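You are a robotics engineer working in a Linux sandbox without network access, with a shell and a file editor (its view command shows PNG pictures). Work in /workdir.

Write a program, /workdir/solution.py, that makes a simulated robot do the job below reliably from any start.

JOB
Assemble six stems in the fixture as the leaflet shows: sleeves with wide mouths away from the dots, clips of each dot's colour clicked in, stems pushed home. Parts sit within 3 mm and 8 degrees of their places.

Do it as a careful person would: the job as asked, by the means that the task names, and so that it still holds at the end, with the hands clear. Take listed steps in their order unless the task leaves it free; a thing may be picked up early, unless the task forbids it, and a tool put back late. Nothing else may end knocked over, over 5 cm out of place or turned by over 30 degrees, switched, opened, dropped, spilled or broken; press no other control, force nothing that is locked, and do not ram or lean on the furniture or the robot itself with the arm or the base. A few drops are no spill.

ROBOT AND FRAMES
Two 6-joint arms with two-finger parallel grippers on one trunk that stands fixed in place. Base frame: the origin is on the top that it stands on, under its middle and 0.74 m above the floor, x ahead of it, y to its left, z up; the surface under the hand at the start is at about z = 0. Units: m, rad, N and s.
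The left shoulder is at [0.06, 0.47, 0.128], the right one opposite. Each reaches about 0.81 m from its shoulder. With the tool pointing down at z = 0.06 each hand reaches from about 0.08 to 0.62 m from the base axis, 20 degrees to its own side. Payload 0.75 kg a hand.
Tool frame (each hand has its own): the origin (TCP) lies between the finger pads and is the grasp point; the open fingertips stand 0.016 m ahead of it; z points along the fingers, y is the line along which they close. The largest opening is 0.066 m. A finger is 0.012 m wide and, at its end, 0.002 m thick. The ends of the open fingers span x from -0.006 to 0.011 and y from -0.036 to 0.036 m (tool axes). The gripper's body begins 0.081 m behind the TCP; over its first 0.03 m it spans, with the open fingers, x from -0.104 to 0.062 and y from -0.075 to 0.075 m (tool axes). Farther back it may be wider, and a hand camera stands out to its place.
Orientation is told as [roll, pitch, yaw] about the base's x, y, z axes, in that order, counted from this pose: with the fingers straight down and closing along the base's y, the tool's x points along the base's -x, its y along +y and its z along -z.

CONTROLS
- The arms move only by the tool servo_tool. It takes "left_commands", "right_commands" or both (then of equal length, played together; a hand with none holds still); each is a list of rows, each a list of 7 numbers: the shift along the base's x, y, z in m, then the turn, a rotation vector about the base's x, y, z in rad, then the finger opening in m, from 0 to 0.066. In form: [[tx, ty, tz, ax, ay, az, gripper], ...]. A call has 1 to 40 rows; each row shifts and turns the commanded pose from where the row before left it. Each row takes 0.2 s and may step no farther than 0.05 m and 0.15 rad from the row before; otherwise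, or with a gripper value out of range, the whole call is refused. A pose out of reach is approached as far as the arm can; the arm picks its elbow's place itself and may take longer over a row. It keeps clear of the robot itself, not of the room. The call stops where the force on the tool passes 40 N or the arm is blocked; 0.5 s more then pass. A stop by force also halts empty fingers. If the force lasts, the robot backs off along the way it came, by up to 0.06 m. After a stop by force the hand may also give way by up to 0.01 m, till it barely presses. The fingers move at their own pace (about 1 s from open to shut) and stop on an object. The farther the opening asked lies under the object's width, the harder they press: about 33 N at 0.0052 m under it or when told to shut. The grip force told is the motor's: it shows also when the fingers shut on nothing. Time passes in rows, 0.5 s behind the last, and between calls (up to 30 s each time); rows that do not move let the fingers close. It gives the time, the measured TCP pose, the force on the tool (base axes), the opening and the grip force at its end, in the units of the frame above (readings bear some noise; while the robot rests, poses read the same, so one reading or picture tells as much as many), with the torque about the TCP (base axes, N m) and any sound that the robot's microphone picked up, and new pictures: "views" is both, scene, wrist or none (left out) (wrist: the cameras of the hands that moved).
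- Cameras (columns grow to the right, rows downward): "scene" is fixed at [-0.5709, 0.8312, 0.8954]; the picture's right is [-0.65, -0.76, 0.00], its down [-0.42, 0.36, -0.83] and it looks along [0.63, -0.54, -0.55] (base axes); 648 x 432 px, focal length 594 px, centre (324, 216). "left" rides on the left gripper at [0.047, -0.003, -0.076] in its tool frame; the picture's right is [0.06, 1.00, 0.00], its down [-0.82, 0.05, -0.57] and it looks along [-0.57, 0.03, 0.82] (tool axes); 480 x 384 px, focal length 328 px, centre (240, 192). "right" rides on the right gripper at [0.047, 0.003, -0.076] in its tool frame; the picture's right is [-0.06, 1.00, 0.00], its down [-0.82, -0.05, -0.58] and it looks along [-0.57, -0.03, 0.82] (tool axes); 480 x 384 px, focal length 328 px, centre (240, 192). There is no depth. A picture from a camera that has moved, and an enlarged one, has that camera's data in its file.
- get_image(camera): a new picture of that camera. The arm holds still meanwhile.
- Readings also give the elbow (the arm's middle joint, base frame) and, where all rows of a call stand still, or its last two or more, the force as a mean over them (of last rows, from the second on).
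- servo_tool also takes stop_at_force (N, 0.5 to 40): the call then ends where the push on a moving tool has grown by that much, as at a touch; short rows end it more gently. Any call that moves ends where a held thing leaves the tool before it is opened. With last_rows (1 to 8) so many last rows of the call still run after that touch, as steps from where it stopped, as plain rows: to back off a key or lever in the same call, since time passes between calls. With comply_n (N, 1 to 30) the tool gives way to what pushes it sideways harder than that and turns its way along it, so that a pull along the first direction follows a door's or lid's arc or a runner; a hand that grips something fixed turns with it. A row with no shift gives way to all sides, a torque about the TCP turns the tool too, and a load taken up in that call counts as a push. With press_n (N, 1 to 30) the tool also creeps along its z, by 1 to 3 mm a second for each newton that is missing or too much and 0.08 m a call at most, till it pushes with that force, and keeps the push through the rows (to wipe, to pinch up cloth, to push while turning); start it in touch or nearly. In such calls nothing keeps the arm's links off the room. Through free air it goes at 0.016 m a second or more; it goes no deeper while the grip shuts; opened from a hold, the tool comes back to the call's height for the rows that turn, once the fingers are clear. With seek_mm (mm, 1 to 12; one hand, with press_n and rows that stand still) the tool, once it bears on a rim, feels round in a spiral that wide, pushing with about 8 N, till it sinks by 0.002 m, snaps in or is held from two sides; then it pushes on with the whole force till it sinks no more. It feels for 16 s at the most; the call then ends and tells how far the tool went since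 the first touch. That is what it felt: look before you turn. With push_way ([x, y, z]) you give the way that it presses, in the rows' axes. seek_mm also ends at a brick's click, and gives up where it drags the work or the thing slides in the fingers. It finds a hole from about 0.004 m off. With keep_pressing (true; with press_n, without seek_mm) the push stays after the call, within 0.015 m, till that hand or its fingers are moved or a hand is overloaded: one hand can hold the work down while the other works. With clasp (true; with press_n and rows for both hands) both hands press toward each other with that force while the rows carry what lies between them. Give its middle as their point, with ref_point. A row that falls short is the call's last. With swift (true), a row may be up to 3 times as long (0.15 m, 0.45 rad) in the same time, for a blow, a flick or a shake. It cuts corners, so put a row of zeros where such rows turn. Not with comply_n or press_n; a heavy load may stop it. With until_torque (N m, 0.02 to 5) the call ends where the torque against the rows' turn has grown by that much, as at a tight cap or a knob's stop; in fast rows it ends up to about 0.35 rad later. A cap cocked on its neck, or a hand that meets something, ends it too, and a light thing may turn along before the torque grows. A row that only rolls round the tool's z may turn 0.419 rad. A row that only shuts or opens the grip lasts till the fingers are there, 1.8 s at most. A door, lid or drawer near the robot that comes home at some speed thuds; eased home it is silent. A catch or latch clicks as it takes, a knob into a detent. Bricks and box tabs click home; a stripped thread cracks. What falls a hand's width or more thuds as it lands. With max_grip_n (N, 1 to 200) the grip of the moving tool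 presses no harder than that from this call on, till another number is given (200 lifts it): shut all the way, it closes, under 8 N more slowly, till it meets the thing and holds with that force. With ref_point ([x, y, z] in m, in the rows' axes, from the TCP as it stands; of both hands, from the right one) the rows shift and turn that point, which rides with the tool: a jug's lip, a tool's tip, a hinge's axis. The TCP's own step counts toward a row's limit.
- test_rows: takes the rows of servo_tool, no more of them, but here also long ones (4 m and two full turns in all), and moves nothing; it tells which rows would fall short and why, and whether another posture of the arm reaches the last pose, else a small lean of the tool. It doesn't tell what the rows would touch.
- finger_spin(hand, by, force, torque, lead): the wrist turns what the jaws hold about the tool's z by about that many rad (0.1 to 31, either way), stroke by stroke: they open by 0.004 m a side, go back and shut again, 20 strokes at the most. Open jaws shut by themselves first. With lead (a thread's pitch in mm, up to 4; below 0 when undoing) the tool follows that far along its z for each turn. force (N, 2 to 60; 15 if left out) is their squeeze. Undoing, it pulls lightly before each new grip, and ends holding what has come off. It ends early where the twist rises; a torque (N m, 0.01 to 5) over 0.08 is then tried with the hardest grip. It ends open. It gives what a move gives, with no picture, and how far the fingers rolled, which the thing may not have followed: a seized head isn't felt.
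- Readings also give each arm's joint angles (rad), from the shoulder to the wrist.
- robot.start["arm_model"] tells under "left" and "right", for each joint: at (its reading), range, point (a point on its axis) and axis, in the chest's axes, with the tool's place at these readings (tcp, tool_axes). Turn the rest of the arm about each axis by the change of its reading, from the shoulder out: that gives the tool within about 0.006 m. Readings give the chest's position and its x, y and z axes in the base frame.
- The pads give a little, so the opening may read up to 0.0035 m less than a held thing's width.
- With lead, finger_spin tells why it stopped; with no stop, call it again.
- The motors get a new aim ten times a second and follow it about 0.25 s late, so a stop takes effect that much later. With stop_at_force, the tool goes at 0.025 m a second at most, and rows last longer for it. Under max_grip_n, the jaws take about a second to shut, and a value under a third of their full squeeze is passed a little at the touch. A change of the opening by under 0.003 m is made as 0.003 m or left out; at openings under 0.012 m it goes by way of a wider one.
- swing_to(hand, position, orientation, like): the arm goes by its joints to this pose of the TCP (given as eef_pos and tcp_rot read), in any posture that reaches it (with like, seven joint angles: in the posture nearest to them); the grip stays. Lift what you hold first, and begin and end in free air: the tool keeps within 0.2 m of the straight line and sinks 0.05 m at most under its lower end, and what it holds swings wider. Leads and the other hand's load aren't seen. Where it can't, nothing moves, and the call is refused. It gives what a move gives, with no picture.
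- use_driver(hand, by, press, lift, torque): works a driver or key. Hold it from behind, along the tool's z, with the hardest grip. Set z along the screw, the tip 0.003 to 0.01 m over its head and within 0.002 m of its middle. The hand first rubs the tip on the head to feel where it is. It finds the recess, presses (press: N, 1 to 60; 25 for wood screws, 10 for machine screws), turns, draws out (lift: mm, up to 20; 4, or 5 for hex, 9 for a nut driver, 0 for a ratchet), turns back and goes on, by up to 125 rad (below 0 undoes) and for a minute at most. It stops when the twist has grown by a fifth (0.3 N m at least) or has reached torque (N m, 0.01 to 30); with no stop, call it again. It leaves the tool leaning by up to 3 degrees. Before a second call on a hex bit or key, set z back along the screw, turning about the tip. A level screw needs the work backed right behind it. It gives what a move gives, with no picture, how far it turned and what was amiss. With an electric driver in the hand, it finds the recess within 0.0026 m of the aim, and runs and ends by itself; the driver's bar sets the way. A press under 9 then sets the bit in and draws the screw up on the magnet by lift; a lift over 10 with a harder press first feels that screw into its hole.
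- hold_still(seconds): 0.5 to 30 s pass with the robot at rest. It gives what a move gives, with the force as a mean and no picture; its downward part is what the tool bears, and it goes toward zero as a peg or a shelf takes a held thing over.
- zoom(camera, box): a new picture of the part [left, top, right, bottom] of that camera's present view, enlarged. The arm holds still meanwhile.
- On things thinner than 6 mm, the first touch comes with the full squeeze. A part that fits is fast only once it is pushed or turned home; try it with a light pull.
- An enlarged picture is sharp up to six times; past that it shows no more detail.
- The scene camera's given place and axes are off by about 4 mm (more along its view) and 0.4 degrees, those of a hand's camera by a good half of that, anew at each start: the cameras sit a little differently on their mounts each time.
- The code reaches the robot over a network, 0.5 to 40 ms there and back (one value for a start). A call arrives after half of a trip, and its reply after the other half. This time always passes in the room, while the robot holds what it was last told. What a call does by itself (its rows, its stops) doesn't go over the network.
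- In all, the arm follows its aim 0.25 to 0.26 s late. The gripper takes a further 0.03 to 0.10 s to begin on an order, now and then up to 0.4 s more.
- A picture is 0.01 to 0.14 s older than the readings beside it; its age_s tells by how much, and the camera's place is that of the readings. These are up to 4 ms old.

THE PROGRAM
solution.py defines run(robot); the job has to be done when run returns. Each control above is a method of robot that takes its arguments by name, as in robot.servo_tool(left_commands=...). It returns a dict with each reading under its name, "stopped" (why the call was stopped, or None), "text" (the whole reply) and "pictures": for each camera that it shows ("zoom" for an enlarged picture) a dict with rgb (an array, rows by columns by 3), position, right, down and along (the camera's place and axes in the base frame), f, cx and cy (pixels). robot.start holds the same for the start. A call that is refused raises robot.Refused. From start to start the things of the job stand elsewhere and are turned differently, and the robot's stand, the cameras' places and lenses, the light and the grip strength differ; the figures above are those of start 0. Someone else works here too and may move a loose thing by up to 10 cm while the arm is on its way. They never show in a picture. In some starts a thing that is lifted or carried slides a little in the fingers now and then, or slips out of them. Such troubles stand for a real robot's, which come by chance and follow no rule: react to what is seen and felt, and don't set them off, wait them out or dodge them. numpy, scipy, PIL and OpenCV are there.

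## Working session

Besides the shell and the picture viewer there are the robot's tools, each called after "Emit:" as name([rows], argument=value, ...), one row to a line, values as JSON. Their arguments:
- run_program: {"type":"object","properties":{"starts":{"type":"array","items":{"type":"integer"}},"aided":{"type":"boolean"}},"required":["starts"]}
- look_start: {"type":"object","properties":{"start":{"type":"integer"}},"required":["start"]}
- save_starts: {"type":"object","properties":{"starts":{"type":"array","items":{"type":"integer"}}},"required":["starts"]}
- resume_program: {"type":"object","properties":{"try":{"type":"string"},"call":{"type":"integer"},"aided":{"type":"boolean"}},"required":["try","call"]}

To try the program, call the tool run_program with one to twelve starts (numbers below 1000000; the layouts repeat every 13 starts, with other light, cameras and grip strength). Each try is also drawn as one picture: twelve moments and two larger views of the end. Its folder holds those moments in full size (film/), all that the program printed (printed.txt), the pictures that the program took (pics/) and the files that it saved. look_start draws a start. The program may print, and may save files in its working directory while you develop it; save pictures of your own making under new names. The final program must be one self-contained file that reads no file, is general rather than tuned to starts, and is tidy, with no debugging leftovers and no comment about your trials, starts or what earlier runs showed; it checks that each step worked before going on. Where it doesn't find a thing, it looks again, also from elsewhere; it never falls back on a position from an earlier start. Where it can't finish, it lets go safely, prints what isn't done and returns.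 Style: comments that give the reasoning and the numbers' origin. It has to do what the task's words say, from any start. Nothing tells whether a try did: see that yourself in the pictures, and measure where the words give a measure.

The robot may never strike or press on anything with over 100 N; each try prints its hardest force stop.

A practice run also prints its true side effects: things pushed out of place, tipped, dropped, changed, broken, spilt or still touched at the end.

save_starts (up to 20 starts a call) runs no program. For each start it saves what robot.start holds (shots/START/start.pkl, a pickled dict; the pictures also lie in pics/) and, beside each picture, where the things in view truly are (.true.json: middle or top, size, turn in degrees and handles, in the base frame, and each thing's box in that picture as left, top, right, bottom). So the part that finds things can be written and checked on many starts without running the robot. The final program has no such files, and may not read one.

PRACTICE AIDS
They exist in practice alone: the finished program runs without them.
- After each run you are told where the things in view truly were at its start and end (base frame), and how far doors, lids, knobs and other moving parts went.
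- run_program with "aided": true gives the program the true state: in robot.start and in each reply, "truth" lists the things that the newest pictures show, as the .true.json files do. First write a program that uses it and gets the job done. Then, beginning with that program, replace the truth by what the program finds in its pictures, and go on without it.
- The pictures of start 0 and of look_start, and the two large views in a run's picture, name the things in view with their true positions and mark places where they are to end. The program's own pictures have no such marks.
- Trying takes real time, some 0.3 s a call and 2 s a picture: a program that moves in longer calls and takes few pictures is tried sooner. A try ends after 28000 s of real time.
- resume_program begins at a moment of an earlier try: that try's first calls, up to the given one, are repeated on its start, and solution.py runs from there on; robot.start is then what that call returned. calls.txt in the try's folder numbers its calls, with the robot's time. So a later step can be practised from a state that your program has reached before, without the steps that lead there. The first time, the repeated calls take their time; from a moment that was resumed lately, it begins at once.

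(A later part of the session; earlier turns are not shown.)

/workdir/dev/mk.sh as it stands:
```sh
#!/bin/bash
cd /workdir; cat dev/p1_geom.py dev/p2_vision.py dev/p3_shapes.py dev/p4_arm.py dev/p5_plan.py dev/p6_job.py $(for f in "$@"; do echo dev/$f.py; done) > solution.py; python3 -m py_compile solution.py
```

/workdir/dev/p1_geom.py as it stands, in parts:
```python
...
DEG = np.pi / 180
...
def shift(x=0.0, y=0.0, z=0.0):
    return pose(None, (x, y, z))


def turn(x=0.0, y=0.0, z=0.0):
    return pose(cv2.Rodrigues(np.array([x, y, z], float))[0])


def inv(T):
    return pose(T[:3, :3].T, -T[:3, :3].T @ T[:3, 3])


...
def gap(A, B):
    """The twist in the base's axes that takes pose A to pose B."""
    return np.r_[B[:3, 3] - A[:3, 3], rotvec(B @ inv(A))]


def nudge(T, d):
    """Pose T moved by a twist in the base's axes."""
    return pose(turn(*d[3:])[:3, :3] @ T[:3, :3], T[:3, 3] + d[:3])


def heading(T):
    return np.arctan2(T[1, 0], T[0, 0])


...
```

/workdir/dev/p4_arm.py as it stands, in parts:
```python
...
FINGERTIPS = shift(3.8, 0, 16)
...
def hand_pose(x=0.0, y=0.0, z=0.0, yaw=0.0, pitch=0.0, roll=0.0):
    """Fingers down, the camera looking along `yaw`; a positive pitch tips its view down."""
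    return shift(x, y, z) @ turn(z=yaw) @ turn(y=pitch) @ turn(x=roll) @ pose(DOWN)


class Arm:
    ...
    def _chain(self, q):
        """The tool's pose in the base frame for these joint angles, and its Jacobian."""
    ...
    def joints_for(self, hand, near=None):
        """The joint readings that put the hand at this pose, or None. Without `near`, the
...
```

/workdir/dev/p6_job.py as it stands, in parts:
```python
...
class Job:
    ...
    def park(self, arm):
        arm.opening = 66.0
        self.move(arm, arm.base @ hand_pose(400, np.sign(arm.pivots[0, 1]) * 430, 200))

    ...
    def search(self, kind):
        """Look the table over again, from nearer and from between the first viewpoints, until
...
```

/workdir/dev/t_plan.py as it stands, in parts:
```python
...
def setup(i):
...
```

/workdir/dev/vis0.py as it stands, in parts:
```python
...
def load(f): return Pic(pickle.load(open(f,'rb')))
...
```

```bash
cd /workdir && python3 - <<'E'
import pickle
FL=pickle.load(open('tmp/fl.pkl','rb')); F,L=FL[0]; L[0,3]+=48; pickle.dump(FL,open('tmp/fl.pkl','wb'))
E
cd runs/022_start7; grep -E "STEP|MISHAP|PREPARED|END|CHOSE" log.txt | cut -c1-230 | head -70
```

```text
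[51 90s] PREPARED ['red', 'blue', 'green', 'blue', 'green', 'red'] 24 (318.5,-4.3,0.8|-0.0,-0.0,-1.0) (314.2,3.2,0.5|-0.0,-0.0,-0.4) [array([ 0.  , -0.  , -0.01, -0.06,  0.02, -0.04,  0.  ,  0.  , -0.41,  0.59,  0.5 , -0.01,  0.  
[51 90s] STEP fit_sleeve 0 real 71s
[51 90s]  CHOSE ('sleeve', '(119.8,-167.0,12.5|0.0,0.0,-64.1)', 'right', np.float64(1.0), '(3.1,-0.0,-5.3|0.0,8.0,180.0)')
[59 105s]  CHOSE ('sleeve', '(113.9,-426.4,12.5|0.0,0.0,1.8)', 'right', np.float64(1.5), '(1.6,0.0,-6.0|0.0,0.0,0.0)')
[86 136s] STEP fit_clip 0 real 92s
[86 136s]  CHOSE ('red clip', '(110.8,-75.9,20.0|0.0,0.0,-76.4)', 'right', np.float64(3.5), '(0.0,0.0,-0.5|0.0,0.0,180.0)')
[90 146s]  CHOSE ('red clip', '(-108.4,-245.2,20.0|0.0,0.0,-94.6)', 'right', np.float64(0.0), '(0.0,0.0,-0.5|0.0,0.0,180.0)')
[131 182s] STEP fit_stem 0 real 114s
[131 182s]  CHOSE ('stem', '(-168.1,187.9,5.5|0.0,0.0,-97.3)', 'left', np.float64(1.9), '(-50.0,0.0,-4.0|0.0,0.0,0.0)')
[184 240s] STEP fit_sleeve 1 real 139s
[184 240s]  CHOSE ('sleeve', '(-9.3,-414.0,12.5|0.0,0.0,54.0)', 'right', np.float64(0.0), '(1.6,0.0,-6.0|0.0,0.0,180.0)')
[205 271s] STEP fit_sleeve 2 real 153s
[205 271s]  CHOSE ('sleeve', '(158.4,-282.0,12.5|0.0,0.0,-167.8)', 'right', np.float64(0.0), '(1.6,0.0,-6.0|0.0,0.0,180.0)')
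[229 297s] MISHAP the sleeve is caught on the posts
[246 312s] STEP fit_sleeve 3 real 172s
[246 312s]  CHOSE ('sleeve', '(82.8,-203.3,12.5|0.0,0.0,-50.8)', 'right', np.float64(0.5), '(1.6,0.0,-6.0|0.0,0.0,0.0)')
[270 338s] STEP fit_sleeve 4 real 184s
[270 338s]  CHOSE ('sleeve', '(23.9,-191.1,12.5|0.0,0.0,-86.5)', 'right', np.float64(1.4), '(0.1,0.0,-5.3|0.0,8.0,0.0)')
[293 361s] STEP fit_sleeve 5 real 194s
[293 361s]  CHOSE None
[304 376s]  CHOSE None
[315 391s]  CHOSE None
[317 394s]  CHOSE None
[327 406s]  CHOSE None
[338 420s]  CHOSE None
[349 435s]  CHOSE None
[360 449s]  CHOSE None
[371 464s]  CHOSE None
[373 467s]  CHOSE None
[383 480s]  CHOSE None
[385 483s]  CHOSE None
[396 496s] MISHAP no sleeve can be taken
[397 497s]  CHOSE None
[408 511s]  CHOSE None
[419 525s]  CHOSE None
[430 539s]  CHOSE None
[441 553s]  CHOSE None
[452 568s]  CHOSE None
[454 570s]  CHOSE None
[464 583s]  CHOSE None
[466 586s]  CHOSE None
[476 598s]  CHOSE None
[487 612s]  CHOSE None
[489 616s]  CHOSE None
[499 628s] MISHAP no sleeve can be taken
[500 629s]  CHOSE None
[511 642s]  CHOSE None
[522 657s]  CHOSE None
[533 672s]  CHOSE None
[544 686s]  CHOSE None
[555 701s]  CHOSE None
[566 716s]  CHOSE None
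[568 718s]  CHOSE None
[578 731s]  CHOSE None
[589 744s]  CHOSE None
[600 759s]  CHOSE None
[611 774s]  CHOSE None
[622 788s] MISHAP no sleeve can be taken
[623 789s]  CHOSE None
[634 803s]  CHOSE None
[645 817s]  CHOSE None
[656 830s]  CHOSE None
[667 844s]  CHOSE None
[669 848s]  CHOSE None
[679 860s]  CHOSE None
[690 874s]  CHOSE None
[701 888s]  CHOSE None
[712 903s]  CHOSE None
[723 917s]  CHOSE None
[725 920s]  CHOSE None
```

View /workdir/runs/022_start7/film.png

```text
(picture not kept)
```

```bash
cd /workdir/runs/022_start7; sed -n '1,/PREPARED/p' log.txt | grep -vE "^\[[0-9]+ [0-9]+s\]   [lr] |match (sleeve|stem|clip)| known" | cut -c1-200; sed -n '1,/PREPARED/p' log.txt | grep " known" | tail -1; grep PREPARED log.txt; tail -2 log.txt | cut -c1-200
```

```text
[1 2s]   go (400.0,-430.0,200.0|0.0,0.0,0.0) off [ 2.   1.  -3.4]
[2 3s]   go (400.0,430.0,200.0|0.0,0.0,0.0) off [-1.3 -0.4 -1.8]
[3 3s]    match other pic3 score 0.96 n 106 d [-1.9 -0.6  3.4 -0.2 -0.1 -0.2] fat -0.15 0.07s
[4 3s]    match other pic4 score 0.98 n 106 d [ 0.5  2.6 -3.5  0.2  0.  -0.1] fat -0.01 0.06s
[5 6s]   go (233.8,-143.6,216.3|0.0,0.0,60.0) off [-0.8  2.8 -1.2]
[6 6s]    match fix pic6 score 0.83 n 1056 d [ 7.5 11.7  2.5  2.3  2.3 -3.5] fat -0.00 1.55s
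[6 6s]    match fix pic6 score 0.75 n 1042 d [ -7.6 -11.9   2.4  -2.4  -2.2  -3.5] fat 0.00 1.54s
[6 6s]    match fix pic6 score 0.72 n 1011 d [ 0.5 12.1  4.6  2.3  2.2 -2.8] fat -0.04 1.33s
[6 6s]    match fix pic6 score 0.83 n 1056 d [ 0.4  9.9  2.5  2.3  2.3 -2.8] fat 0.00 1.07s
[6 6s]    match fix pic6 score 0.83 n 1055 d [-47.7   9.9   2.5   2.2   2.4  -2.7] fat 0.04 1.04s
[7 14s]   go (-9.4,-123.6,236.3|0.0,15.0,90.0) off [-0.9  0.6 -2.8]
[8 14s]    match fix pic8 score 0.82 n 1053 d [ 1.2 13.6  2.8  2.4  1.4 -1.8] fat -0.03 1.64s
[8 14s]   located fix (0.0,0.0,0.0|0.0,0.0,0.0) hand (-13.3,-127.3,235.7|-0.7,17.2,91.6)
[9 18s]   go (-91.3,-72.5,161.1|0.0,15.0,45.0) off [ 1.6 -2.5  3.7]
[10 18s]    match fix pic10 score 0.82 n 1042 d [-3.1 -5.4 -0.8 -0.7  0.5 -0.3] fat -0.06 0.18s
[10 18s]   located fix (0.0,0.0,0.0|0.0,0.0,0.0) hand (-87.8,-72.2,164.0|-1.9,13.8,44.8)
[11 21s]   go (35.4,-82.7,123.5|0.0,15.0,90.0) off [-1.2  0.7 -2.6]
[12 21s]    match fix pic12 score 0.81 n 732 d [ 0.3  0.2  0.3  0.   0.1 -0. ] fat -0.04 0.18s
[12 21s]   located fix (0.0,0.0,0.0|0.0,0.0,0.0) hand (33.8,-82.2,120.7|1.4,14.8,89.8)
[13 24s]   go (-136.1,-25.0,132.9|0.0,15.0,0.0) off [1.3 1.4 0.8]
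[14 24s]    match fix pic14 score 0.85 n 853 d [ 0.2 -1.   0.  -0.2 -0.1 -0.2] fat -0.04 0.18s
[14 24s]   located fix (0.0,0.0,0.0|0.0,0.0,0.0) hand (-134.7,-23.5,133.9|-2.8,14.2,0.2)
[15 26s]   go (-62.9,-62.4,288.7|-0.0,-15.0,15.0) off [1.1 5.7 0.8]
[16 26s]    match leaf pic16 score 0.87 n 100 d [-0.7  5.2  1.4  0.2  0.1  0.2] fat 0.36 0.07s
[16 26s]   located leaf (174.2,4.4,0.2|0.0,0.1,0.2) hand (-61.7,-56.7,288.5|0.0,-13.9,15.8)
[17 28s]   go (-115.7,-184.4,252.8|0.0,15.0,0.0) off [ 2.  -2.9  8.4]
[19 33s]   go (114.4,-297.3,252.7|-0.0,15.0,30.0) off [-0.3  0.8 -6.1]
[21 37s]   go (108.5,-420.4,252.7|0.0,15.0,0.0) off [ 2.4 -0.9  3.4]
[23 41s]   go (-131.8,-404.7,252.7|0.0,15.0,0.0) off [-4.   4.7  8.1]
[25 46s]   go (-60.2,-188.3,179.1|0.0,0.0,6.0) off [ 2.9 -1.6 -3.3]
[26 47s]   go (-367.4,-173.5,215.5|0.0,0.0,-30.0) off [178.6 -10.7 -16.1]
[28 51s]   go (-272.6,-159.5,252.8|-0.0,15.0,60.0) off [ 83.6 -25.3 -53.7]
[30 56s]   go (89.0,-424.3,199.1|0.0,0.0,1.0) off [-2.2 -3.2 -3.3]
[31 60s]   go (-6.3,176.8,211.5|0.0,0.0,-90.0) off [-2.2 -1.6 -1.7]
[32 60s]    match fix pic32 score 0.81 n 1007 d [-19.5  -0.9   7.   -2.2   2.1  -0.1] fat 0.02 1.01s
[32 60s]   located fix (0.0,0.0,0.0|0.0,0.0,0.0) hand (3.1,168.4,209.5|0.7,2.2,-89.8)
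[33 63s]   go (-90.0,75.1,168.2|0.0,15.0,-45.0) off [ 2.4  0.9 -1.2]
[34 63s]    match fix pic34 score 0.79 n 1026 d [-3.2 -1.5 -2.7 -0.3  1.2  0.2] fat -0.03 0.49s
[34 63s]   located fix (0.0,0.0,0.0|0.0,0.0,0.0) hand (-87.8,76.8,168.3|2.5,14.6,-45.1)
[35 65s]   go (24.2,81.2,130.6|0.0,15.0,-75.0) off [-0.2 -1.7 -0.7]
[36 65s]    match fix pic36 score 0.82 n 789 d [-0.3  0.6 -1.3 -0.  -0.  -0.1] fat 0.03 0.17s
[36 65s]   located fix (0.0,0.0,0.0|0.0,0.0,0.0) hand (24.2,78.8,131.2|-1.3,14.8,-74.8)
[37 68s]   go (-137.0,27.6,140.0|0.0,15.0,0.0) off [ 3.1 -0.7  2.3]
[38 68s]    match fix pic38 score 0.83 n 817 d [-0.4  0.2  0.2 -0.1  0.   0. ] fat 0.03 0.18s
[38 68s]   located fix (0.0,0.0,0.0|0.0,0.0,0.0) hand (-133.6,26.4,142.1|2.6,13.5,0.5)
[39 70s]   go (-98.3,133.8,260.2|-0.0,15.0,30.0) off [ 1.1 -1.3  6.1]
[41 74s]   go (66.2,163.5,222.4|0.0,0.0,30.0) off [-1.5 -0.5 -5.3]
[43 78s]   go (120.1,375.3,260.4|-0.0,15.0,30.0) off [4.5 2.3 2.1]
[45 82s]   go (-119.8,353.7,260.4|-0.0,15.0,30.0) off [-2.7 -2.7  9.6]
[47 86s]   go (-167.1,137.3,179.6|0.0,-0.0,25.4) off [ 2.9 -0.7 -3.8]
[48 87s]   go (-373.9,170.6,222.5|0.0,0.0,30.0) off [185.4 -29.7 -37.2]
[50 90s]   go (-267.6,158.3,260.1|0.0,15.0,-60.0) off [ 78.7 -17.  -75.1]
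[51 90s] PREPARED ['red', 'blue', 'green', 'blue', 'green', 'red'] 24 (318.5,-4.3,0.8|-0.0,-0.0,-1.0) (314.2,3.2,0.5|-0.0,-0.0,-0.4) [array([ 0.  , -0.  , -0.01, -0.06,  0.02, -0.04,  0.  ,  0.  , -0.
[51 90s]  known [('sleeve', [183, -160], 102, 0.39), ('red clip', [-120, -71], 157, 0.48), ('green clip', [-124, -394], -95, 0.73), ('green clip', [-120, -357], -83, 0.73), ('green clip', [66, -72], -32, 0.44), ('blue clip', [-116, -319], 87, 0.74), ('blue clip', [-113, -282], -91, 0.72), ('blue clip', [19, -72], -52, 0.62), ('sleeve', [159, -281], -167, 0.66), ('sleeve', [25, -190], -86, 0.67), ('sleeve', [114, -426], 1, 0.68), ('sleeve', [120, -167], -64, 0.7), ('sleeve', [-9, -414], 54, 0.61), ('red clip', [-108, -245], -94, 0.77), ('red clip', [111, -76], -76, 0.67), ('red clip', [-104, -207], -93, 0.79), ('stem', [-168, 188], -97, 0.81), ('stem', [-24, 356], -85, 0.87), ('green clip', [-32, -63], 99, 0.58), ('stem', [174, 411], -91, 0.84), ('stem', [70, 296], -88, 0.87), ('stem', [25, 398], -93, 0.88), ('stem', [-16, 250], 94, 0.9), ('stem', [-100, 331], -96, 0.87)]
[51 90s] PREPARED ['red', 'blue', 'green', 'blue', 'green', 'red'] 24 (318.5,-4.3,0.8|-0.0,-0.0,-1.0) (314.2,3.2,0.5|-0.0,-0.0,-0.4) [array([ 0.  , -0.  , -0.01, -0.06,  0.02, -0.04,  0.  ,  0.  , -0.41,  0.59,  0.5 , -0.01,  0.  , -0.01]), array([ 0.02,  0.01, -0.01, -0.05,  0.  ,  0.03, -0.  , -0.  , -0.82,  0.53, -0.5 ,  0.  ,  0.  , -0.  ])]
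[737 934s] MISHAP bay 6 can't be finished
[737 934s] END real 532s
```

```bash
cd /workdir/runs/022_start7; grep -E "^\[(25|26|28|47|48|50) " log.txt | grep -E "   [lr] " | cut -c1-400; grep -E "^\[(30[0-9]|31[0-9]) " log.txt | grep -vE "match" | sed -E "s/known.*(\('sleeve[^)]*\)).*/known \1/" | cut -c1-260 | head -60
```

```text
[25 46s]   r 8 [ 77.3 213.  -79.6] g66  -> [ 255.4 -185.1  192.2] F [-2.9, -5.6, -2.6] w65.9 
[26 47s]   r 11 [-320.9   11.2   40.4] g66  -> [ 120.4 -180.9  215.6] F [2.0, 5.8, 0.9] w65.9 {'right hand out of reach, approached as far as the arm can': "row 5 (row 5: the arm would meet the robot's body; short by 0.004 m and 0.0 rad)"}
[28 51s]   r 11 [-82.8  31.6  52.8] g66  -> [ 120.2 -181.5  215.3] F [2.4, 4.5, 1.1] w65.9 {'right hand out of reach, approached as far as the arm can': "row 2 (row 2: the arm would meet the robot's body; short by 0.01 m and 0.122 rad)"}
[47 86s]   l 8 [ -43.5 -214.7  -89.6] g66  -> [149.2 142.2 192.5] F [-0.7, 6.7, -3.3] w65.9 
[48 87s]   l 7 [-212.8   39.9   47. ] g66  -> [124.7 147.1 201.8] F [1.7, -6.8, 1.6] w65.9 {'left hand out of reach, approached as far as the arm can': "row 2 (row 2: the arm would meet the robot's body; short by 0.018 m and 0.0 rad)"}
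[50 90s]   l 13 [-79.1  11.7  75. ] g66  -> [124.3 147.6 201.6] F [2.6, -7.4, 2.2] w65.9 {'left hand out of reach, approached as far as the arm can': "row 2 (row 2: the arm would meet the robot's body; short by 0.009 m and 0.122 rad)"}
[300 372s]   r 8 [-245.8   25.7   -1. ] g66  -> [ 194.7 -397.9  240.6] F [3.6, -0.5, 2.3] w65.9 
[300 372s]   go (-119.9,-406.5,214.8|0.0,15.0,0.0) off [-4.2  0.2 10.8]
[301 372s]  known [('green clip', [-124, -394], -95, 0.73), ('green clip', [-120, -357], -83, 0.73), ('green clip', [66, -72], -32, 0.44), ('blue clip', [-116, -319], 87, 0.74), ('blue clip', [-113, -282], -91, 0.72), ('blue clip', [19, -72], -52, 0.62), ('red
[302 375s]   r 8 [ 64.1 216.  -45. ] g66  -> [ 257.5 -184.7  190.9] F [-3.8, -6.1, -3.0] w65.9 
[302 375s]   go (-60.8,-188.5,179.0|0.1,0.1,5.8) off [ 5.1 -1.3 -4.3]
[303 376s]   r 10 [-303.1   -1.7    8.9] g66  -> [ 120.6 -185.5  199.6] F [1.9, 5.5, 2.7] w65.9 {'right hand out of reach, approached as far as the arm can': "row 5 (row 5: the arm would meet the robot's body; short by 0.013 m and 0.035 rad)"}
[303 376s]   go (-349.7,-185.9,182.8|0.0,0.0,-30.0) off [160.4  -2.4   0.9]
[304 376s]  known ('sleeve', [178, -161], -87, 0.39)
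[304 376s]  CHOSE None
[305 380s]   r 6 [113.   46.1  33.1] g66  -> [ 230.2 -142.8  228.7] F [-3.4, -5.8, -3.4] w65.9 
[305 380s]   go (-85.1,-139.1,215.0|0.0,15.0,-30.0) off [-2.  -5.  -3.9]
[306 380s]  known [('green clip', [-124, -394], -95, 0.73), ('green clip', [-120, -357], -83, 0.73), ('green clip', [66, -72], -32, 0.44), ('blue clip', [-116, -319], 87, 0.74), ('blue clip', [-113, -282], -91, 0.72), ('blue clip', [19, -72], -52, 0.62), ('red
[307 382s]   r 10 [ 215.8 -143.8    0. ] g66  -> [ 446.2 -282.5  230.4] F [-9.9, -4.4, -4.3] w65.9 
[307 382s]   go (125.8,-292.9,214.5|-0.0,15.0,30.0) off [-0.   4.1  1.5]
[308 382s]  known [('green clip', [-124, -394], -95, 0.73), ('green clip', [-120, -357], -83, 0.73), ('green clip', [66, -72], -32, 0.44), ('blue clip', [-116, -319], 87, 0.74), ('blue clip', [-113, -282], -91, 0.72), ('blue clip', [19, -72], -52, 0.62), ('red
[309 384s]   r 5 [  -7.8 -138.     5.1] g66  -> [ 442.1 -420.2  232.6] F [9.5, 0.5, 2.9] w65.9 
[309 384s]   go (120.4,-423.1,214.4|0.0,15.0,0.0) off [ 0.4 -0.8  3.2]
[310 384s]  known [('green clip', [-124, -394], -95, 0.73), ('green clip', [-120, -357], -83, 0.73), ('green clip', [66, -72], -32, 0.44), ('blue clip', [-116, -319], 87, 0.74), ('blue clip', [-113, -282], -91, 0.72), ('blue clip', [19, -72], -52, 0.62), ('red
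[311 387s]   r 8 [-244.2   24.7   -2.7] g66  -> [ 198.1 -397.5  238.2] F [3.4, -0.1, 1.5] w65.9 
[311 387s]   go (-119.9,-406.5,214.8|0.0,15.0,0.0) off [-0.9  0.7  8.4]
[312 387s]  known [('green clip', [-124, -394], -95, 0.73), ('green clip', [-120, -357], -83, 0.73), ('green clip', [66, -72], -32, 0.44), ('blue clip', [-116, -319], 87, 0.74), ('blue clip', [-113, -282], -91, 0.72), ('blue clip', [19, -72], -52, 0.62), ('red
[313 389s]   r 7 [ 60.7 215.6 -42.7] g66  -> [ 255.3 -185.4  190.8] F [-3.6, -5.3, -2.6] w65.9 
[313 389s]   go (-60.8,-188.5,179.0|0.1,0.1,5.8) off [ 3.  -1.9 -4.5]
[314 391s]   r 10 [-300.9   -1.     8.9] g66  -> [ 121.9 -184.3  199.3] F [2.4, 6.0, 1.7] w65.9 {'right hand out of reach, approached as far as the arm can': "row 5 (row 5: the arm would meet the robot's body; short by 0.016 m and 0.035 rad)"}
[314 391s]   go (-349.7,-185.9,182.8|0.0,0.0,-30.0) off [161.6  -1.2   0.6]
[315 391s]  known ('sleeve', [-96, -56], 90, 0.43)
[315 391s]  CHOSE None
[316 394s]   r 6 [111.7  44.9  33.4] g66  -> [ 230.  -143.4  230.9] F [-4.0, -5.4, -3.1] w65.9 
[316 394s]   go (-85.1,-139.1,215.0|0.0,15.0,-30.0) off [-2.1 -5.7 -1.7]
[317 394s]  known ('sleeve', [181, -157], 90, 0.37)
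[317 394s]  CHOSE None
[318 394s]  known [('green clip', [-124, -394], -95, 0.73), ('green clip', [-120, -357], -83, 0.73), ('green clip', [66, -72], -32, 0.44), ('blue clip', [-116, -319], 87, 0.74), ('blue clip', [-113, -282], -91, 0.72), ('blue clip', [19, -72], -52, 0.62), ('red
[319 398s]   r 10 [ 216.  -143.2   -2.2] g66  -> [ 447.  -284.8  229.5] F [-8.3, -3.8, -3.7] w65.9 
[319 398s]   go (125.8,-292.9,214.5|-0.0,15.0,30.0) off [0.8 1.8 0.6]
```

```bash
cd /workdir && cat > dev/x9.py <<'E'
import re
def main(robot):
    job = Job(robot); out = open('map.txt', 'w', buffering=1)
    for a in job.arms: job.park(a)
    arm = job.arms[0]; res = []
    def test(poses):
        cur = arm._chain(arm.q)[0]; cur = nudge(cur, arm.finer); rows = []
        for P in poses:
            T = P @ inv(FINGERTIPS); d = gap(cur, T); rows.append([*map(float, d[:3] / 1000), *map(float, d[3:]), 0.066]); cur = T
        return robot.test_rows(right_commands=rows)
    first = True
    for z in (8, 90, 200):
        for yaw in (0, 90, 170, -60):
            line = f'z{z} yaw{yaw}: '
            for y in (-320, -280, -240, -200, -160, -120, -80, -40, 0):
                xs = list(range(260, -200, -15))
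                poses = [hand_pose(330, -300, 150, yaw / 2 * DEG), hand_pose(300, y, z, yaw * DEG)] + [hand_pose(x, y, z, yaw * DEG) for x in xs]
                r = test(poses)
                if first: print({k: v for k, v in r.items() if k != 'pictures'}, file=out); first = False
                m = re.search(r'row (\d+): ([^;]*)', r['text'])
                line += f' {y}:' + (f"{xs[int(m.group(1)) - 3]}{'' if 'body' in m.group(2) else '[' + m.group(2)[:25] + ']'}" if m else 'ok')
            print(line, file=out)
E
dev/mk.sh hooks x9
```

```text
(no output)
```

Emit:
run_program(starts=[7], aided=true)

```text
start 7: the program ran to its end; ended at 4 s after 110 calls; force stops 0; side effects: none; picture: runs/023_start7/film.png
truly, at the start (base frame, m): large grey sleeve middle [0.34, -0.191, 0.013], turned -87.0 degrees; thick orange stem middle [0.214, 0.333, 0.006], turned -96.0 degrees; large grey sleeve middle [0.303, -0.414, 0.013], turned 54.0 degrees; thick orange stem middle [0.147, 0.191, 0.006], turned -97.0 degrees; large grey sleeve middle [0.426, -0.428, 0.013], turned 1.0 degrees; thick orange stem middle [0.291, 0.358, 0.006], turned -86.0 degrees; large grey sleeve middle [-0.004, -0.236, 0.013], turned 74.0 degrees; thick orange stem middle [0.34, 0.399, 0.006], turned -94.0 degrees; large grey sleeve middle [0.432, -0.166, 0.013], turned -64.0 degrees; thick orange stem middle [0.385, 0.297, 0.006], turned -89.0 degrees; large grey sleeve middle [0.473, -0.281, 0.013], turned -168.0 degrees; thick orange stem middle [0.489, 0.413, 0.006], turned -91.0 degrees; red clip middle [0.211, -0.205, 0.02], turned -96.0 degrees; blue clip middle [0.203, -0.281, 0.02], turned -96.0 degrees; green clip middle [0.194, -0.357, 0.02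], turned -96.0 degrees; blue clip middle [0.198, -0.319, 0.02], turned -96.0 degrees
truly, at the end (base frame, m): large grey sleeve middle [0.34, -0.191, 0.013], turned -87.0 degrees; thick orange stem middle [0.214, 0.333, 0.006], turned -96.0 degrees; large grey sleeve middle [0.303, -0.414, 0.013], turned 54.0 degrees; thick orange stem middle [0.147, 0.191, 0.006], turned -97.0 degrees; large grey sleeve middle [0.426, -0.428, 0.013], turned 1.0 degrees; thick orange stem middle [0.291, 0.358, 0.006], turned -86.0 degrees; large grey sleeve middle [-0.004, -0.236, 0.013], turned 74.0 degrees; thick orange stem middle [0.34, 0.399, 0.006], turned -94.0 degrees; large grey sleeve middle [0.432, -0.166, 0.013], turned -64.0 degrees; thick orange stem middle [0.385, 0.297, 0.006], turned -89.0 degrees; large grey sleeve middle [0.473, -0.281, 0.013], turned -168.0 degrees; thick orange stem middle [0.489, 0.413, 0.006], turned -91.0 degrees; red clip middle [0.211, -0.205, 0.02], turned -96.0 degrees; blue clip middle [0.203, -0.281, 0.02], turned -96.0 degrees; green clip middle [0.194, -0.357, 0.02], turned -96.0 degrees; blue clip middle [0.198, -0.319, 0.02], turned -96.0 degrees
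```

```bash
cd /workdir; cut -c1-1500 runs/023_start7/map.txt
```

```text
{'stopped': None, 'text': "right hand would fall short: row 11, 12, 13, 14, 15, 16, 17, 18, 19, 20, 21, 22, 23, 24, 25, 26, 27, 28, 29, 30, 31, 32, 33 (row 11: the arm would meet the robot's body; short by 0.015 m and 0.0 rad; no clear posture reaches the last pose from here)", 'right hand would fall short': "row 11, 12, 13, 14, 15, 16, 17, 18, 19, 20, 21, 22, 23, 24, 25, 26, 27, 28, 29, 30, 31, 32, 33 (row 11: the arm would meet the robot's body; short by 0.015 m and 0.0 rad; no clear posture reaches the last pose from here)", 'truth': [{'name': 'large grey sleeve', 'centre': [0.34, -0.191, 0.013], 'size': [0.102, 0.034, 0.025], 'yaw': -87.0, 'tilt': 0, 'foot_top_z': [0.0, 0.025]}, {'name': 'thick orange stem', 'centre': [0.214, 0.333, 0.006], 'size': [0.216, 0.017, 0.013], 'yaw': -96.0, 'tilt': 1, 'foot_top_z': [-0.002, 0.013]}, {'name': 'large grey sleeve', 'centre': [0.303, -0.414, 0.013], 'size': [0.102, 0.034, 0.025], 'yaw': 54.0, 'tilt': 0, 'foot_top_z': [0.0, 0.025]}, {'name': 'thick orange stem', 'centre': [0.147, 0.191, 0.006], 'size': [0.216, 0.017, 0.013], 'yaw': -97.0, 'tilt': 1, 'foot_top_z': [-0.002, 0.013]}, {'name': 'large grey sleeve', 'centre': [0.426, -0.428, 0.013], 'size': [0.102, 0.034, 0.025], 'yaw': 1.0, 'tilt': 0, 'foot_top_z': [0.0, 0.025]}, {'name': 'thick orange stem', 'centre': [0.291, 0.358, 0.006], 'size': [0.216, 0.017, 0.013], 'yaw': -86.0, 'tilt': 1, 'foot_top_z': [-0.002, 0.013]}, {'name': 'large grey sleeve', 'centre': [-0.004, -0.236, 0.0
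z8 yaw0:  -320:140 -280:95 -240:95 -200:110 -160:125 -120:125 -80:140 -40:155 0:155
z8 yaw90:  -320:80 -280:95 -240:95 -200:110 -160:125 -120:125 -80:140 -40:140 0:155
z8 yaw170:  -320:140 -280:95 -240:95 -200:110 -160:110 -120:125 -80:140 -40:140 0:155
z8 yaw-60:  -320:140 -280:95 -240:95 -200:110 -160:125 -120:125 -80:140 -40:155 0:155
z90 yaw0:  -320:80 -280:95 -240:95 -200:110 -160:125 -120:125 -80:140 -40:155 0:155
z90 yaw90:  -320:80 -280:95 -240:95 -200:110 -160:125 -120:125 -80:140 -40:140 0:155
z90 yaw170:  -320:80 -280:95 -240:95 -200:110 -160:110 -120:125 -80:140 -40:140 0:155
z90 yaw-60:  -320:80 -280:95 -240:95 -200:110 -160:125 -120:125 -80:140 -40:155 0:155
z200 yaw0:  -320:80 -280:95 -240:95 -200:110 -160:125 -120:125 -80:140 -40:155 0:155
z200 yaw90:  -320:80 -280:95 -240:95 -200:110 -160:125 -120:125 -80:140 -40:140 0:155
z200 yaw170:  -320:80 -280:95 -240:95 -200:110 -160:110 -120:125 -80:140 -40:140 0:155
z200 yaw-60:  -320:80 -280:95 -240:95 -200:110 -160:125 -120:125 -80:140 -40:155 0:155
```

```bash
cd /workdir && cat > dev/x9.py <<'E'
import re
def main(robot):
    job = Job(robot); out = open('map.txt', 'w', buffering=1)
    for a in job.arms: job.park(a)
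    print(job.arms[0].limits, job.arms[0].pivots, job.arms[0].axes, job.arms[0].home_q, file=out)
    def test(arm, poses):
        cur = arm._chain(arm.q)[0]; cur = nudge(cur, arm.finer); rows = []
        for P in poses:
            T = P @ inv(FINGERTIPS); d = gap(cur, T); rows.append([*map(float, d[:3] / 1000), *map(float, d[3:]), 0.066]); cur = T
        return robot.test_rows(**{arm.side + '_commands': rows})
    for arm, s in zip(job.arms, (1, -1)):
        for x, y, z, yaw, pitch, roll in [(75, -27, 44, 0, 0, 0), (-4, -236, 8, 74, 0, 0), (-4, -236, 8, 74, 0, 15), (-4, -236, 8, 74, 0, -15), (-4, -236, 8, 74, 0, 30), (-4, -236, 8, 74, 0, -30), (91, -270, 8, 0, 0, 0), (60, -236, 8, 90, 0, 0), (100, -100, 8, 90, 0, 0), (-100, -300, 8, 90, 0, 0), (-200, -400, 8, 120, 0, 0), (130, -100, 8, 90, 0, 0)]:
            P = hand_pose(x, y * s, z, yaw * DEG * s, pitch * DEG, roll * DEG * s); q = arm.joints_for(P)
            r = test(arm, [hand_pose(300, -250 * s, 100, yaw * DEG * s), P])
            print(arm.side, x, y, z, yaw, pitch, roll, None if q is None else q.round(2), r['text'].split('\ntruth')[0][:330], file=out)
E
dev/mk.sh hooks x9
```

```text
(no output)
```

Emit:
run_program(starts=[7], aided=true)

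```text
start 7: the program ran to its end; ended at 3 s after 26 calls; force stops 0; side effects: none; picture: runs/024_start7/film.png
truly, at the start (base frame, m): large grey sleeve middle [0.34, -0.191, 0.013], turned -87.0 degrees; thick orange stem middle [0.214, 0.333, 0.006], turned -96.0 degrees; large grey sleeve middle [0.303, -0.414, 0.013], turned 54.0 degrees; thick orange stem middle [0.147, 0.191, 0.006], turned -97.0 degrees; large grey sleeve middle [0.426, -0.428, 0.013], turned 1.0 degrees; thick orange stem middle [0.291, 0.358, 0.006], turned -86.0 degrees; large grey sleeve middle [-0.004, -0.236, 0.013], turned 74.0 degrees; thick orange stem middle [0.34, 0.399, 0.006], turned -94.0 degrees; large grey sleeve middle [0.432, -0.166, 0.013], turned -64.0 degrees; thick orange stem middle [0.385, 0.297, 0.006], turned -89.0 degrees; large grey sleeve middle [0.473, -0.281, 0.013], turned -168.0 degrees; thick orange stem middle [0.489, 0.413, 0.006], turned -91.0 degrees; red clip middle [0.211, -0.205, 0.02], turned -96.0 degrees; blue clip middle [0.203, -0.281, 0.02], turned -96.0 degrees; green clip middle [0.194, -0.357, 0.02], turned -96.0 degrees; blue clip middle [0.198, -0.319, 0.02], turned -96.0 degrees
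truly, at the end (base frame, m): large grey sleeve middle [0.34, -0.191, 0.013], turned -87.0 degrees; thick orange stem middle [0.214, 0.333, 0.006], turned -96.0 degrees; large grey sleeve middle [0.303, -0.414, 0.013], turned 54.0 degrees; thick orange stem middle [0.147, 0.191, 0.006], turned -97.0 degrees; large grey sleeve middle [0.426, -0.428, 0.013], turned 1.0 degrees; thick orange stem middle [0.291, 0.358, 0.006], turned -86.0 degrees; large grey sleeve middle [-0.004, -0.236, 0.013], turned 74.0 degrees; thick orange stem middle [0.34, 0.399, 0.006], turned -94.0 degrees; large grey sleeve middle [0.432, -0.166, 0.013], turned -64.0 degrees; thick orange stem middle [0.385, 0.297, 0.006], turned -89.0 degrees; large grey sleeve middle [0.473, -0.281, 0.013], turned -168.0 degrees; thick orange stem middle [0.489, 0.413, 0.006], turned -91.0 degrees; red clip middle [0.211, -0.205, 0.02], turned -96.0 degrees; blue clip middle [0.203, -0.281, 0.02], turned -96.0 degrees; green clip middle [0.194, -0.357, 0.02], turned -96.0 degrees; blue clip middle [0.198, -0.319, 0.02], turned -96.0 degrees
```

```bash
cd /workdir; cut -c1-400 runs/024_start7/map.txt
```

```text
[[-3.05  3.05]
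 [-1.82  1.22]
 [ 0.03  3.11]
 [-3.05  3.05]
 [-1.83  2.2 ]
 [-3.05  3.05]] [[  60.  -469.9   79.8]
 [  60.  -469.9  127.8]
 [  -1.9 -494.7  426.3]
 [ 179.7 -421.9  467.6]
 [ 270.5 -385.5  488.3]
 [ 268.8 -386.1  383.6]] [[ 0.    0.    1.  ]
 [-0.37  0.93  0.  ]
 [-0.37  0.93  0.  ]
 [ 0.91  0.36  0.21]
 [-0.37  0.93  0.  ]
 [-0.02 -0.01 -1.  ]] [ 0.38 -0.42  1.78  0.    1.8   0.38]
right 75 -27 44 0 0 0 [ 1.53  0.39  1.6  -0.    1.15  1.53] right hand would fall short: row 2 (row 2: the arm would meet the robot's body; short by 0.1 m and 0.0 rad; no clear posture reaches the last pose from here; it does with the tool turned by [0.0, 0.524, 0.0] rad about the base axes)
right -4 -236 8 74 0 0 [ 1.83 -0.1   2.43 -0.    0.8   0.54] right hand would fall short: row 2 (row 2: the arm would meet the robot's body; short by 0.12 m and 0.0 rad; no clear posture reaches the last pose from here)
right -4 -236 8 74 0 15 [ 1.61 -0.15  2.52  0.38  0.72  0.04] right hand would fall short: row 2 (row 2: the arm would meet the robot's body; short by 0.075 m and 0.052 rad; no clear posture reaches the last pose from here; it does with the tool turned by [-0.244, 0.454, 0.105] rad about the base axes)
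right -4 -236 8 74 0 -15 [ 2.    0.02  2.33 -0.24  0.98  0.86] right hand would fall short: row 2 (row 2: the arm would meet the robot's body; short by 0.152 m and 0.122 rad; no clear posture reaches the last pose from here)
right -4 -236 8 74 0 30 [ 1.38 -0.1   2.58  0.78  0.78 -0.52] right hand would fall short: row 2 (row 2: the arm would meet the robot's body; short by 0.008 m and 0.017 rad; no clear posture reaches the last pose from here; it does with the tool turned by [-0.105, 0.227, 0.105] rad about the base axes)
right -4 -236 8 74 0 -30 [ 2.13  0.17  2.22 -0.37  1.19  1.05] right hand would fall short: row 2 (row 2: the arm would meet the robot's body; short by 0.177 m and 0.279 rad; no clear posture reaches the last pose from here)
right 91 -270 8 0 0 0 [ 1.4  -0.23  2.58 -0.    0.8   1.4 ] right hand would fall short: row 2 (row 2: the arm would meet the robot's body; short by 0.015 m and 0.0 rad; no clear posture reaches the last pose from here; it does with the tool turned by [-0.192, 0.192, 0.0] rad about the base axes)
right 60 -236 8 90 0 0 [ 1.57 -0.12  2.46 -0.    0.8   0.  ] right hand would fall short: row 2 (row 2: the arm would meet the robot's body; short by 0.055 m and 0.0 rad; no clear posture reaches the last pose from here; it does with the tool turned by [0.0, 0.262, 0.0] rad about the base axes)
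right 100 -100 8 90 0 0 [ 1.46  0.26  1.95 -0.    0.93 -0.11] right hand would fall short: row 2 (row 2: the arm would meet the robot's body; short by 0.05 m and 0.0 rad; no clear posture reaches the last pose from here; it does with the tool turned by [0.0, 0.262, 0.0] rad about the base axes)
right -100 -300 8 90 0 0 [ 2.31 -0.13  2.47 -0.    0.8   0.74] right hand would fall short: row 2 (row 2: the arm would meet the robot's body; short by 0.211 m and 0.0 rad; no clear posture reaches the last pose from here)
right -200 -400 8 120 0 0 [ 2.87 -0.02  2.34 -0.    0.82  0.77] right hand would fall short: row 2 (row 2: the arm would meet the robot's body; short by 0.31 m and 0.0 rad; no clear posture reaches the last pose from here)
right 130 -100 8 90 0 0 [ 1.39  0.27  1.93 -0.    0.94 -0.18] right hand would fall short: row 2 (row 2: the arm would meet the robot's body; short by 0.016 m and 0.0 rad; no clear posture reaches the last pose from here; it does with the tool turned by [-0.192, 0.192, 0.0] rad about the base axes)
left 75 -27 44 0 0 0 [1.53 0.39 1.6  0.   1.15 1.53] left hand would fall short: row 2 (row 2: the arm would meet the robot's body; short by 0.1 m and 0.0 rad; no clear posture reaches the last pose from here; it does with the tool turned by [-0.367, 0.367, 0.0] rad about the base axes)
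left -4 -236 8 74 0 0 [ 1.83 -0.1   2.44 -0.    0.8   0.54] left hand would fall short: row 2 (row 2: the arm would meet the robot's body; short by 0.123 m and 0.0 rad; no clear posture reaches the last pose from here)
left -4 -236 8 74 0 15 [ 1.61 -0.15  2.53  0.38  0.72  0.04] left hand would fall short: row 2 (row 2: the arm would meet the robot's body; short by 0.079 m and 0.07 rad; no clear posture reaches the last pose from here; it does with the tool turned by [-0.14, 0.506, 0.0] rad about the base axes)
left -4 -236 8 74 0 -15 [ 2.    0.02  2.33 -0.24  0.98  0.86] left hand would fall short: row 2 (row 2: the arm would meet the robot's body; short by 0.155 m and 0.122 rad; no clear posture reaches the last pose from here)
left -4 -236 8 74 0 30 [ 1.38 -0.1   2.59  0.79  0.78 -0.52] left hand would fall short: row 2 (row 2: the arm would meet the robot's body; short by 0.014 m and 0.017 rad; no clear posture reaches the last pose from here; it does with the tool turned by [-0.07, 0.244, 0.0] rad about the base axes)
left -4 -236 8 74 0 -30 [ 2.13  0.17  2.22 -0.37  1.18  1.05] left hand would fall short: row 2 (row 2: the arm would meet the robot's body; short by 0.18 m and 0.297 rad; no clear posture reaches the last pose from here)
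left 91 -270 8 0 0 0 [ 1.4  -0.23  2.58  0.    0.8   1.4 ] left hand would fall short: row 2 (row 2: the arm would meet the robot's body; short by 0.015 m and 0.0 rad; no clear posture reaches the last pose from here; it does with the tool turned by [-0.192, 0.192, 0.0] rad about the base axes)
left 60 -236 8 90 0 0 [ 1.57 -0.12  2.46 -0.    0.8   0.  ] left hand would fall short: row 2 (row 2: the arm would meet the robot's body; short by 0.06 m and 0.0 rad; no clear posture reaches the last pose from here; it does with the tool turned by [0.0, 0.524, 0.0] rad about the base axes)
left 100 -100 8 90 0 0 [ 1.46  0.26  1.95 -0.    0.93 -0.11] left hand would fall short: row 2 (row 2: the arm would meet the robot's body; short by 0.055 m and 0.0 rad; no clear posture reaches the last pose from here; it does with the tool turned by [0.0, 0.262, 0.0] rad about the base axes)
left -100 -300 8 90 0 0 [ 2.32 -0.13  2.47  0.    0.8   0.74] left hand would fall short: row 2 (row 2: the arm would meet the robot's body; short by 0.214 m and 0.0 rad; no clear posture reaches the last pose from here)
left -200 -400 8 120 0 0 [ 2.87 -0.02  2.35  0.    0.82  0.77] left hand would fall short: row 2 (row 2: the arm would meet the robot's body; short by 0.317 m and 0.0 rad; no clear posture reaches the last pose from here)
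left 130 -100 8 90 0 0 [ 1.39  0.27  1.93 -0.    0.94 -0.18] left hand would fall short: row 2 (row 2: the arm would meet the robot's body; short by 0.023 m and 0.0 rad; no clear posture reaches the last pose from here; it does with the tool turned by [0.0, 0.262, 0.0] rad about the base axes)
```

```bash
cd /workdir && cat > dev/x9.py <<'E'
import re
def main(robot):
    job = Job(robot); out = open('map.txt', 'w', buffering=1)
    def test(arm, poses):
        cur = arm._chain(arm.q)[0]; cur = nudge(cur, arm.finer); rows = []
        for P in poses:
            T = P @ inv(FINGERTIPS); d = gap(cur, T); rows.append([*map(float, d[:3] / 1000), *map(float, d[3:]), 0.066]); cur = T
        return robot.test_rows(**{arm.side + '_commands': rows})
    for arm, s in zip(job.arms, (1, -1)):
        line = f'{arm.side} {arm.pivots[0].round()}'
        for r0, z, angs in ((240, 60, range(60, 135, 2)), (330, 250, range(60, 135, 2)), (450, 60, range(60, 135, 2)), (300, 60, range(0, -150, -4))):
            poses = [shift(*arm.pivots[0, :2]) @ turn(z=s * a * DEG) @ hand_pose(r0, 0, z) for a in angs]
            r = test(arm, poses); m = re.search(r'row (\d+): ([^;]*)', r['text'])
            line += f' | r{r0} ' + (f"{angs[int(m.group(1)) - 1]}{'' if 'body' in m.group(2) else '[' + m.group(2)[:25] + ']'}" if m else 'ok')
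        print(line, file=out)
E
dev/mk.sh hooks x9; cat > tmp/q.py <<'E'
import sys; sys.path.insert(0,'dev')
from t_plan import *
for i in range(13):
    J,parts=setup(i); o=[]
    for p in parts:
        b=FL[i][0]@p.pose; x,y=b[:2,3]; sw=np.arctan2(470-abs(y),x-60)/DEG
        if sw>68: o.append((p.kind.name[:6],int(x),int(y),int(heading(b)/DEG),'sw',int(sw),'d',int(np.hypot(470-abs(y),x-60)*np.sin((sw-76)*DEG))))
    print(i,o)
E
python3 tmp/q.py
```

```text
0 [('sleeve', 150, -43, -97, 'sw', 78, 'd', 15), ('stem', 120, 244, -117, 'sw', 75, 'd', -3), ('sleeve', 91, -270, 151, 'sw', 81, 'd', 18)]
1 [('sleeve', 74, -226, -80, 'sw', 86, 'd', 45), ('stem', 154, 187, 85, 'sw', 71, 'd', -22)]
2 [('sleeve', 73, -159, 55, 'sw', 87, 'd', 62), ('stem', 43, 182, -173, 'sw', 93, 'd', 85)]
3 [('stem', 106, 294, -112, 'sw', 75, 'd', -2), ('red cl', 114, -198, -70, 'sw', 78, 'd', 12), ('red cl', 127, -234, -70, 'sw', 74, 'd', -8), ('blue c', 140, -270, -70, 'sw', 68, 'd', -29)]
4 [('sleeve', 0, -272, 98, 'sw', 106, 'd', 106), ('stem', 97, 195, 130, 'sw', 82, 'd', 30)]
5 [('stem', 153, 221, -60, 'sw', 69, 'd', -29)]
6 [('sleeve', 97, -259, -104, 'sw', 80, 'd', 15), ('stem', 121, 318, -147, 'sw', 68, 'd', -22), ('stem', 143, 177, 7, 'sw', 74, 'd', -9), ('sleeve', 84, -12, -95, 'sw', 87, 'd', 87)]
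7 [('stem', 147, 191, -97, 'sw', 72, 'd', -16), ('sleeve', -4, -236, 74, 'sw', 105, 'd', 118)]
8 [('sleeve', 123, -53, -92, 'sw', 81, 'd', 38), ('stem', 62, 258, 161, 'sw', 89, 'd', 48), ('sleeve', -14, -213, -111, 'sw', 106, 'd', 133)]
9 [('stem', 77, 176, -110, 'sw', 86, 'd', 53), ('sleeve', 69, -139, -172, 'sw', 88, 'd', 71)]
10 [('stem', 164, 207, -171, 'sw', 68, 'd', -38), ('red cl', 154, -206, -80, 'sw', 70, 'd', -27)]
11 [('stem', 120, 106, -109, 'sw', 80, 'd', 29), ('sleeve', 112, -124, -170, 'sw', 81, 'd', 33)]
12 [('sleeve', 160, 90, 22, 'sw', 75, 'd', -5), ('stem', 131, 272, -109, 'sw', 70, 'd', -20), ('red cl', 118, -140, -72, 'sw', 79, 'd', 23), ('red cl', 129, -176, -72, 'sw', 76, 'd', 3), ('blue c', 140, -212, -72, 'sw', 72, 'd', -15)]
```

Emit:
run_program(starts=[0,2,20], aided=true)

```text
start 0: the program ran to its end; ended at 0 s after 8 calls; force stops 0; side effects: none; picture: runs/025_start0/film.png
truly, at the start (base frame, m): large grey sleeve middle [0.15, -0.043, 0.013], turned -97.0 degrees; thick orange stem middle [0.12, 0.244, 0.006], turned -117.0 degrees; large grey sleeve middle [0.324, -0.347, 0.013], turned 94.0 degrees; thick orange stem middle [0.29, 0.396, 0.006], turned -93.0 degrees; large grey sleeve middle [0.423, -0.181, 0.013], turned 158.0 degrees; thick orange stem middle [0.339, 0.298, 0.006], turned -86.0 degrees; large grey sleeve middle [0.091, -0.27, 0.013], turned 151.0 degrees; thick orange stem middle [0.387, 0.274, 0.006], turned -94.0 degrees; large grey sleeve middle [0.515, -0.309, 0.013], turned -99.0 degrees; thick orange stem middle [0.432, 0.308, 0.006], turned -90.0 degrees; large grey sleeve middle [0.434, -0.407, 0.013], turned -80.0 degrees; thick orange stem middle [0.557, 0.338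, 0.006], turned 38.0 degrees; red clip middle [0.255, -0.164, 0.02], turned -93.0 degrees; blue clip middle [0.251, -0.24, 0.02], turned -93.0 degrees; green clip middle [0.247, -0.316, 0.02], turned -93.0 degrees; blue clip middle [0.249, -0.278, 0.02], turned -93.0 degrees
truly, at the end (base frame, m): large grey sleeve middle [0.15, -0.043, 0.013], turned -97.0 degrees; thick orange stem middle [0.12, 0.244, 0.006], turned -117.0 degrees; large grey sleeve middle [0.324, -0.347, 0.013], turned 94.0 degrees; thick orange stem middle [0.29, 0.396, 0.006], turned -93.0 degrees; large grey sleeve middle [0.423, -0.181, 0.013], turned 158.0 degrees; thick orange stem middle [0.339, 0.298, 0.006], turned -86.0 degrees; large grey sleeve middle [0.091, -0.27, 0.013], turned 151.0 degrees; thick orange stem middle [0.387, 0.274, 0.006], turned -94.0 degrees; large grey sleeve middle [0.515, -0.309, 0.013], turned -99.0 degrees; thick orange stem middle [0.432, 0.308, 0.006], turned -90.0 degrees; large grey sleeve middle [0.434, -0.407, 0.013], turned -80.0 degrees; thick orange stem middle [0.557, 0.338, 0.006], turned 38.0 degrees; red clip middle [0.255, -0.164, 0.02], turned -93.0 degrees; blue clip middle [0.251, -0.24, 0.02], turned -93.0 degrees; green clip middle [0.247, -0.316, 0.02], turned -93.0 degrees; blue clip middle [0.249, -0.278, 0.02], turned -93.0 degrees

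start 2: the program ran to its end; ended at 0 s after 8 calls; force stops 0; side effects: none; picture: runs/025_start2/film.png
truly, at the start (base frame, m): large grey sleeve middle [0.073, -0.16, 0.013], turned 55.0 degrees; thick orange stem middle [0.043, 0.183, 0.006], turned -173.0 degrees; large grey sleeve middle [0.438, -0.38, 0.013], turned 99.0 degrees; thick orange stem middle [0.231, 0.299, 0.006], turned -88.0 degrees; large grey sleeve middle [0.361, -0.236, 0.013], turned 166.0 degrees; thick orange stem middle [0.272, 0.311, 0.006], turned -92.0 degrees; large grey sleeve middle [0.269, -0.23, 0.013], turned -86.0 degrees; thick orange stem middle [0.335, 0.272, 0.006], turned -91.0 degrees; large grey sleeve middle [0.3, -0.131, 0.013], turned 11.0 degrees; thick orange stem middle [0.174, 0.379, 0.006], turned -92.0 degrees; large grey sleeve middle [0.307, -0.378, 0.013], turned 96.0 degrees; thick orange stem middle [0.519, 0.357, 0.006], turned 52.0 degrees; clip board middle [0.207, -0.294, 0.008], turned -91.0 degrees; cordless inspection lamp middle [0.051, 0.739, 0.238], turned -145.0 degrees
truly, at the end (base frame, m): large grey sleeve middle [0.073, -0.16, 0.013], turned 55.0 degrees; thick orange stem middle [0.043, 0.183, 0.006], turned -173.0 degrees; large grey sleeve middle [0.438, -0.38, 0.013], turned 99.0 degrees; thick orange stem middle [0.231, 0.299, 0.006], turned -88.0 degrees; large grey sleeve middle [0.361, -0.236, 0.013], turned 166.0 degrees; thick orange stem middle [0.272, 0.311, 0.006], turned -92.0 degrees; large grey sleeve middle [0.269, -0.23, 0.013], turned -86.0 degrees; thick orange stem middle [0.335, 0.272, 0.006], turned -91.0 degrees; large grey sleeve middle [0.3, -0.131, 0.013], turned 11.0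 degrees; thick orange stem middle [0.174, 0.379, 0.006], turned -92.0 degrees; large grey sleeve middle [0.307, -0.378, 0.013], turned 96.0 degrees; thick orange stem middle [0.519, 0.357, 0.006], turned 52.0 degrees; clip board middle [0.207, -0.294, 0.008], turned -91.0 degrees; cordless inspection lamp middle [0.051, 0.739, 0.238], turned -145.0 degrees

start 20: the program ran to its end; ended at 0 s after 8 calls; force stops 0; side effects: none; picture: runs/025_start20/film.png
truly, at the start (base frame, m): large grey sleeve middle [0.34, -0.191, 0.013], turned -87.0 degrees; thick orange stem middle [0.214, 0.333, 0.006], turned -96.0 degrees; large grey sleeve middle [0.303, -0.414, 0.013], turned 54.0 degrees; thick orange stem middle [0.147, 0.191, 0.006], turned -98.0 degrees; large grey sleeve middle [0.426, -0.428, 0.013], turned 1.0 degrees; thick orange stem middle [0.292, 0.357, 0.006], turned -86.0 degrees; large grey sleeve middle [-0.004, -0.236, 0.013], turned 74.0 degrees; thick orange stem middle [0.34, 0.399, 0.006], turned -94.0 degrees; large grey sleeve middle [0.432, -0.166, 0.013], turned -64.0 degrees; thick orange stem middle [0.385, 0.297, 0.006], turned -89.0 degrees; large grey sleeve middle [0.473, -0.281, 0.013], turned -168.0 degrees; thick orange stem middle [0.489, 0.413, 0.006], turned -91.0 degrees; clip board middle [0.2, -0.3, 0.008], turned -96.0 degrees; cordless inspection lamp middle [0.051, 0.739, 0.238], turned -145.0 degrees
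truly, at the end (base frame, m): large grey sleeve middle [0.34, -0.191, 0.013], turned -87.0 degrees; thick orange stem middle [0.214, 0.333, 0.006], turned -96.0 degrees; large grey sleeve middle [0.303, -0.414, 0.013], turned 54.0 degrees; thick orange stem middle [0.147, 0.191, 0.006], turned -98.0 degrees; large grey sleeve middle [0.426, -0.428, 0.013], turned 1.0 degrees; thick orange stem middle [0.292, 0.357, 0.006], turned -86.0 degrees; large grey sleeve middle [-0.004, -0.236, 0.013], turned 74.0 degrees; thick orange stem middle [0.34, 0.399, 0.006], turned -94.0 degrees; large grey sleeve middle [0.432, -0.166, 0.013], turned -64.0 degrees; thick orange stem middle [0.385, 0.297, 0.006], turned -89.0 degrees; large grey sleeve middle [0.473, -0.281, 0.013], turned -168.0 degrees; thick orange stem middle [0.489, 0.413, 0.006], turned -91.0 degrees; clip board middle [0.2, -0.3, 0.008], turned -96.0 degrees; cordless inspection lamp middle [0.051, 0.739, 0.238], turned -145.0 degrees
```

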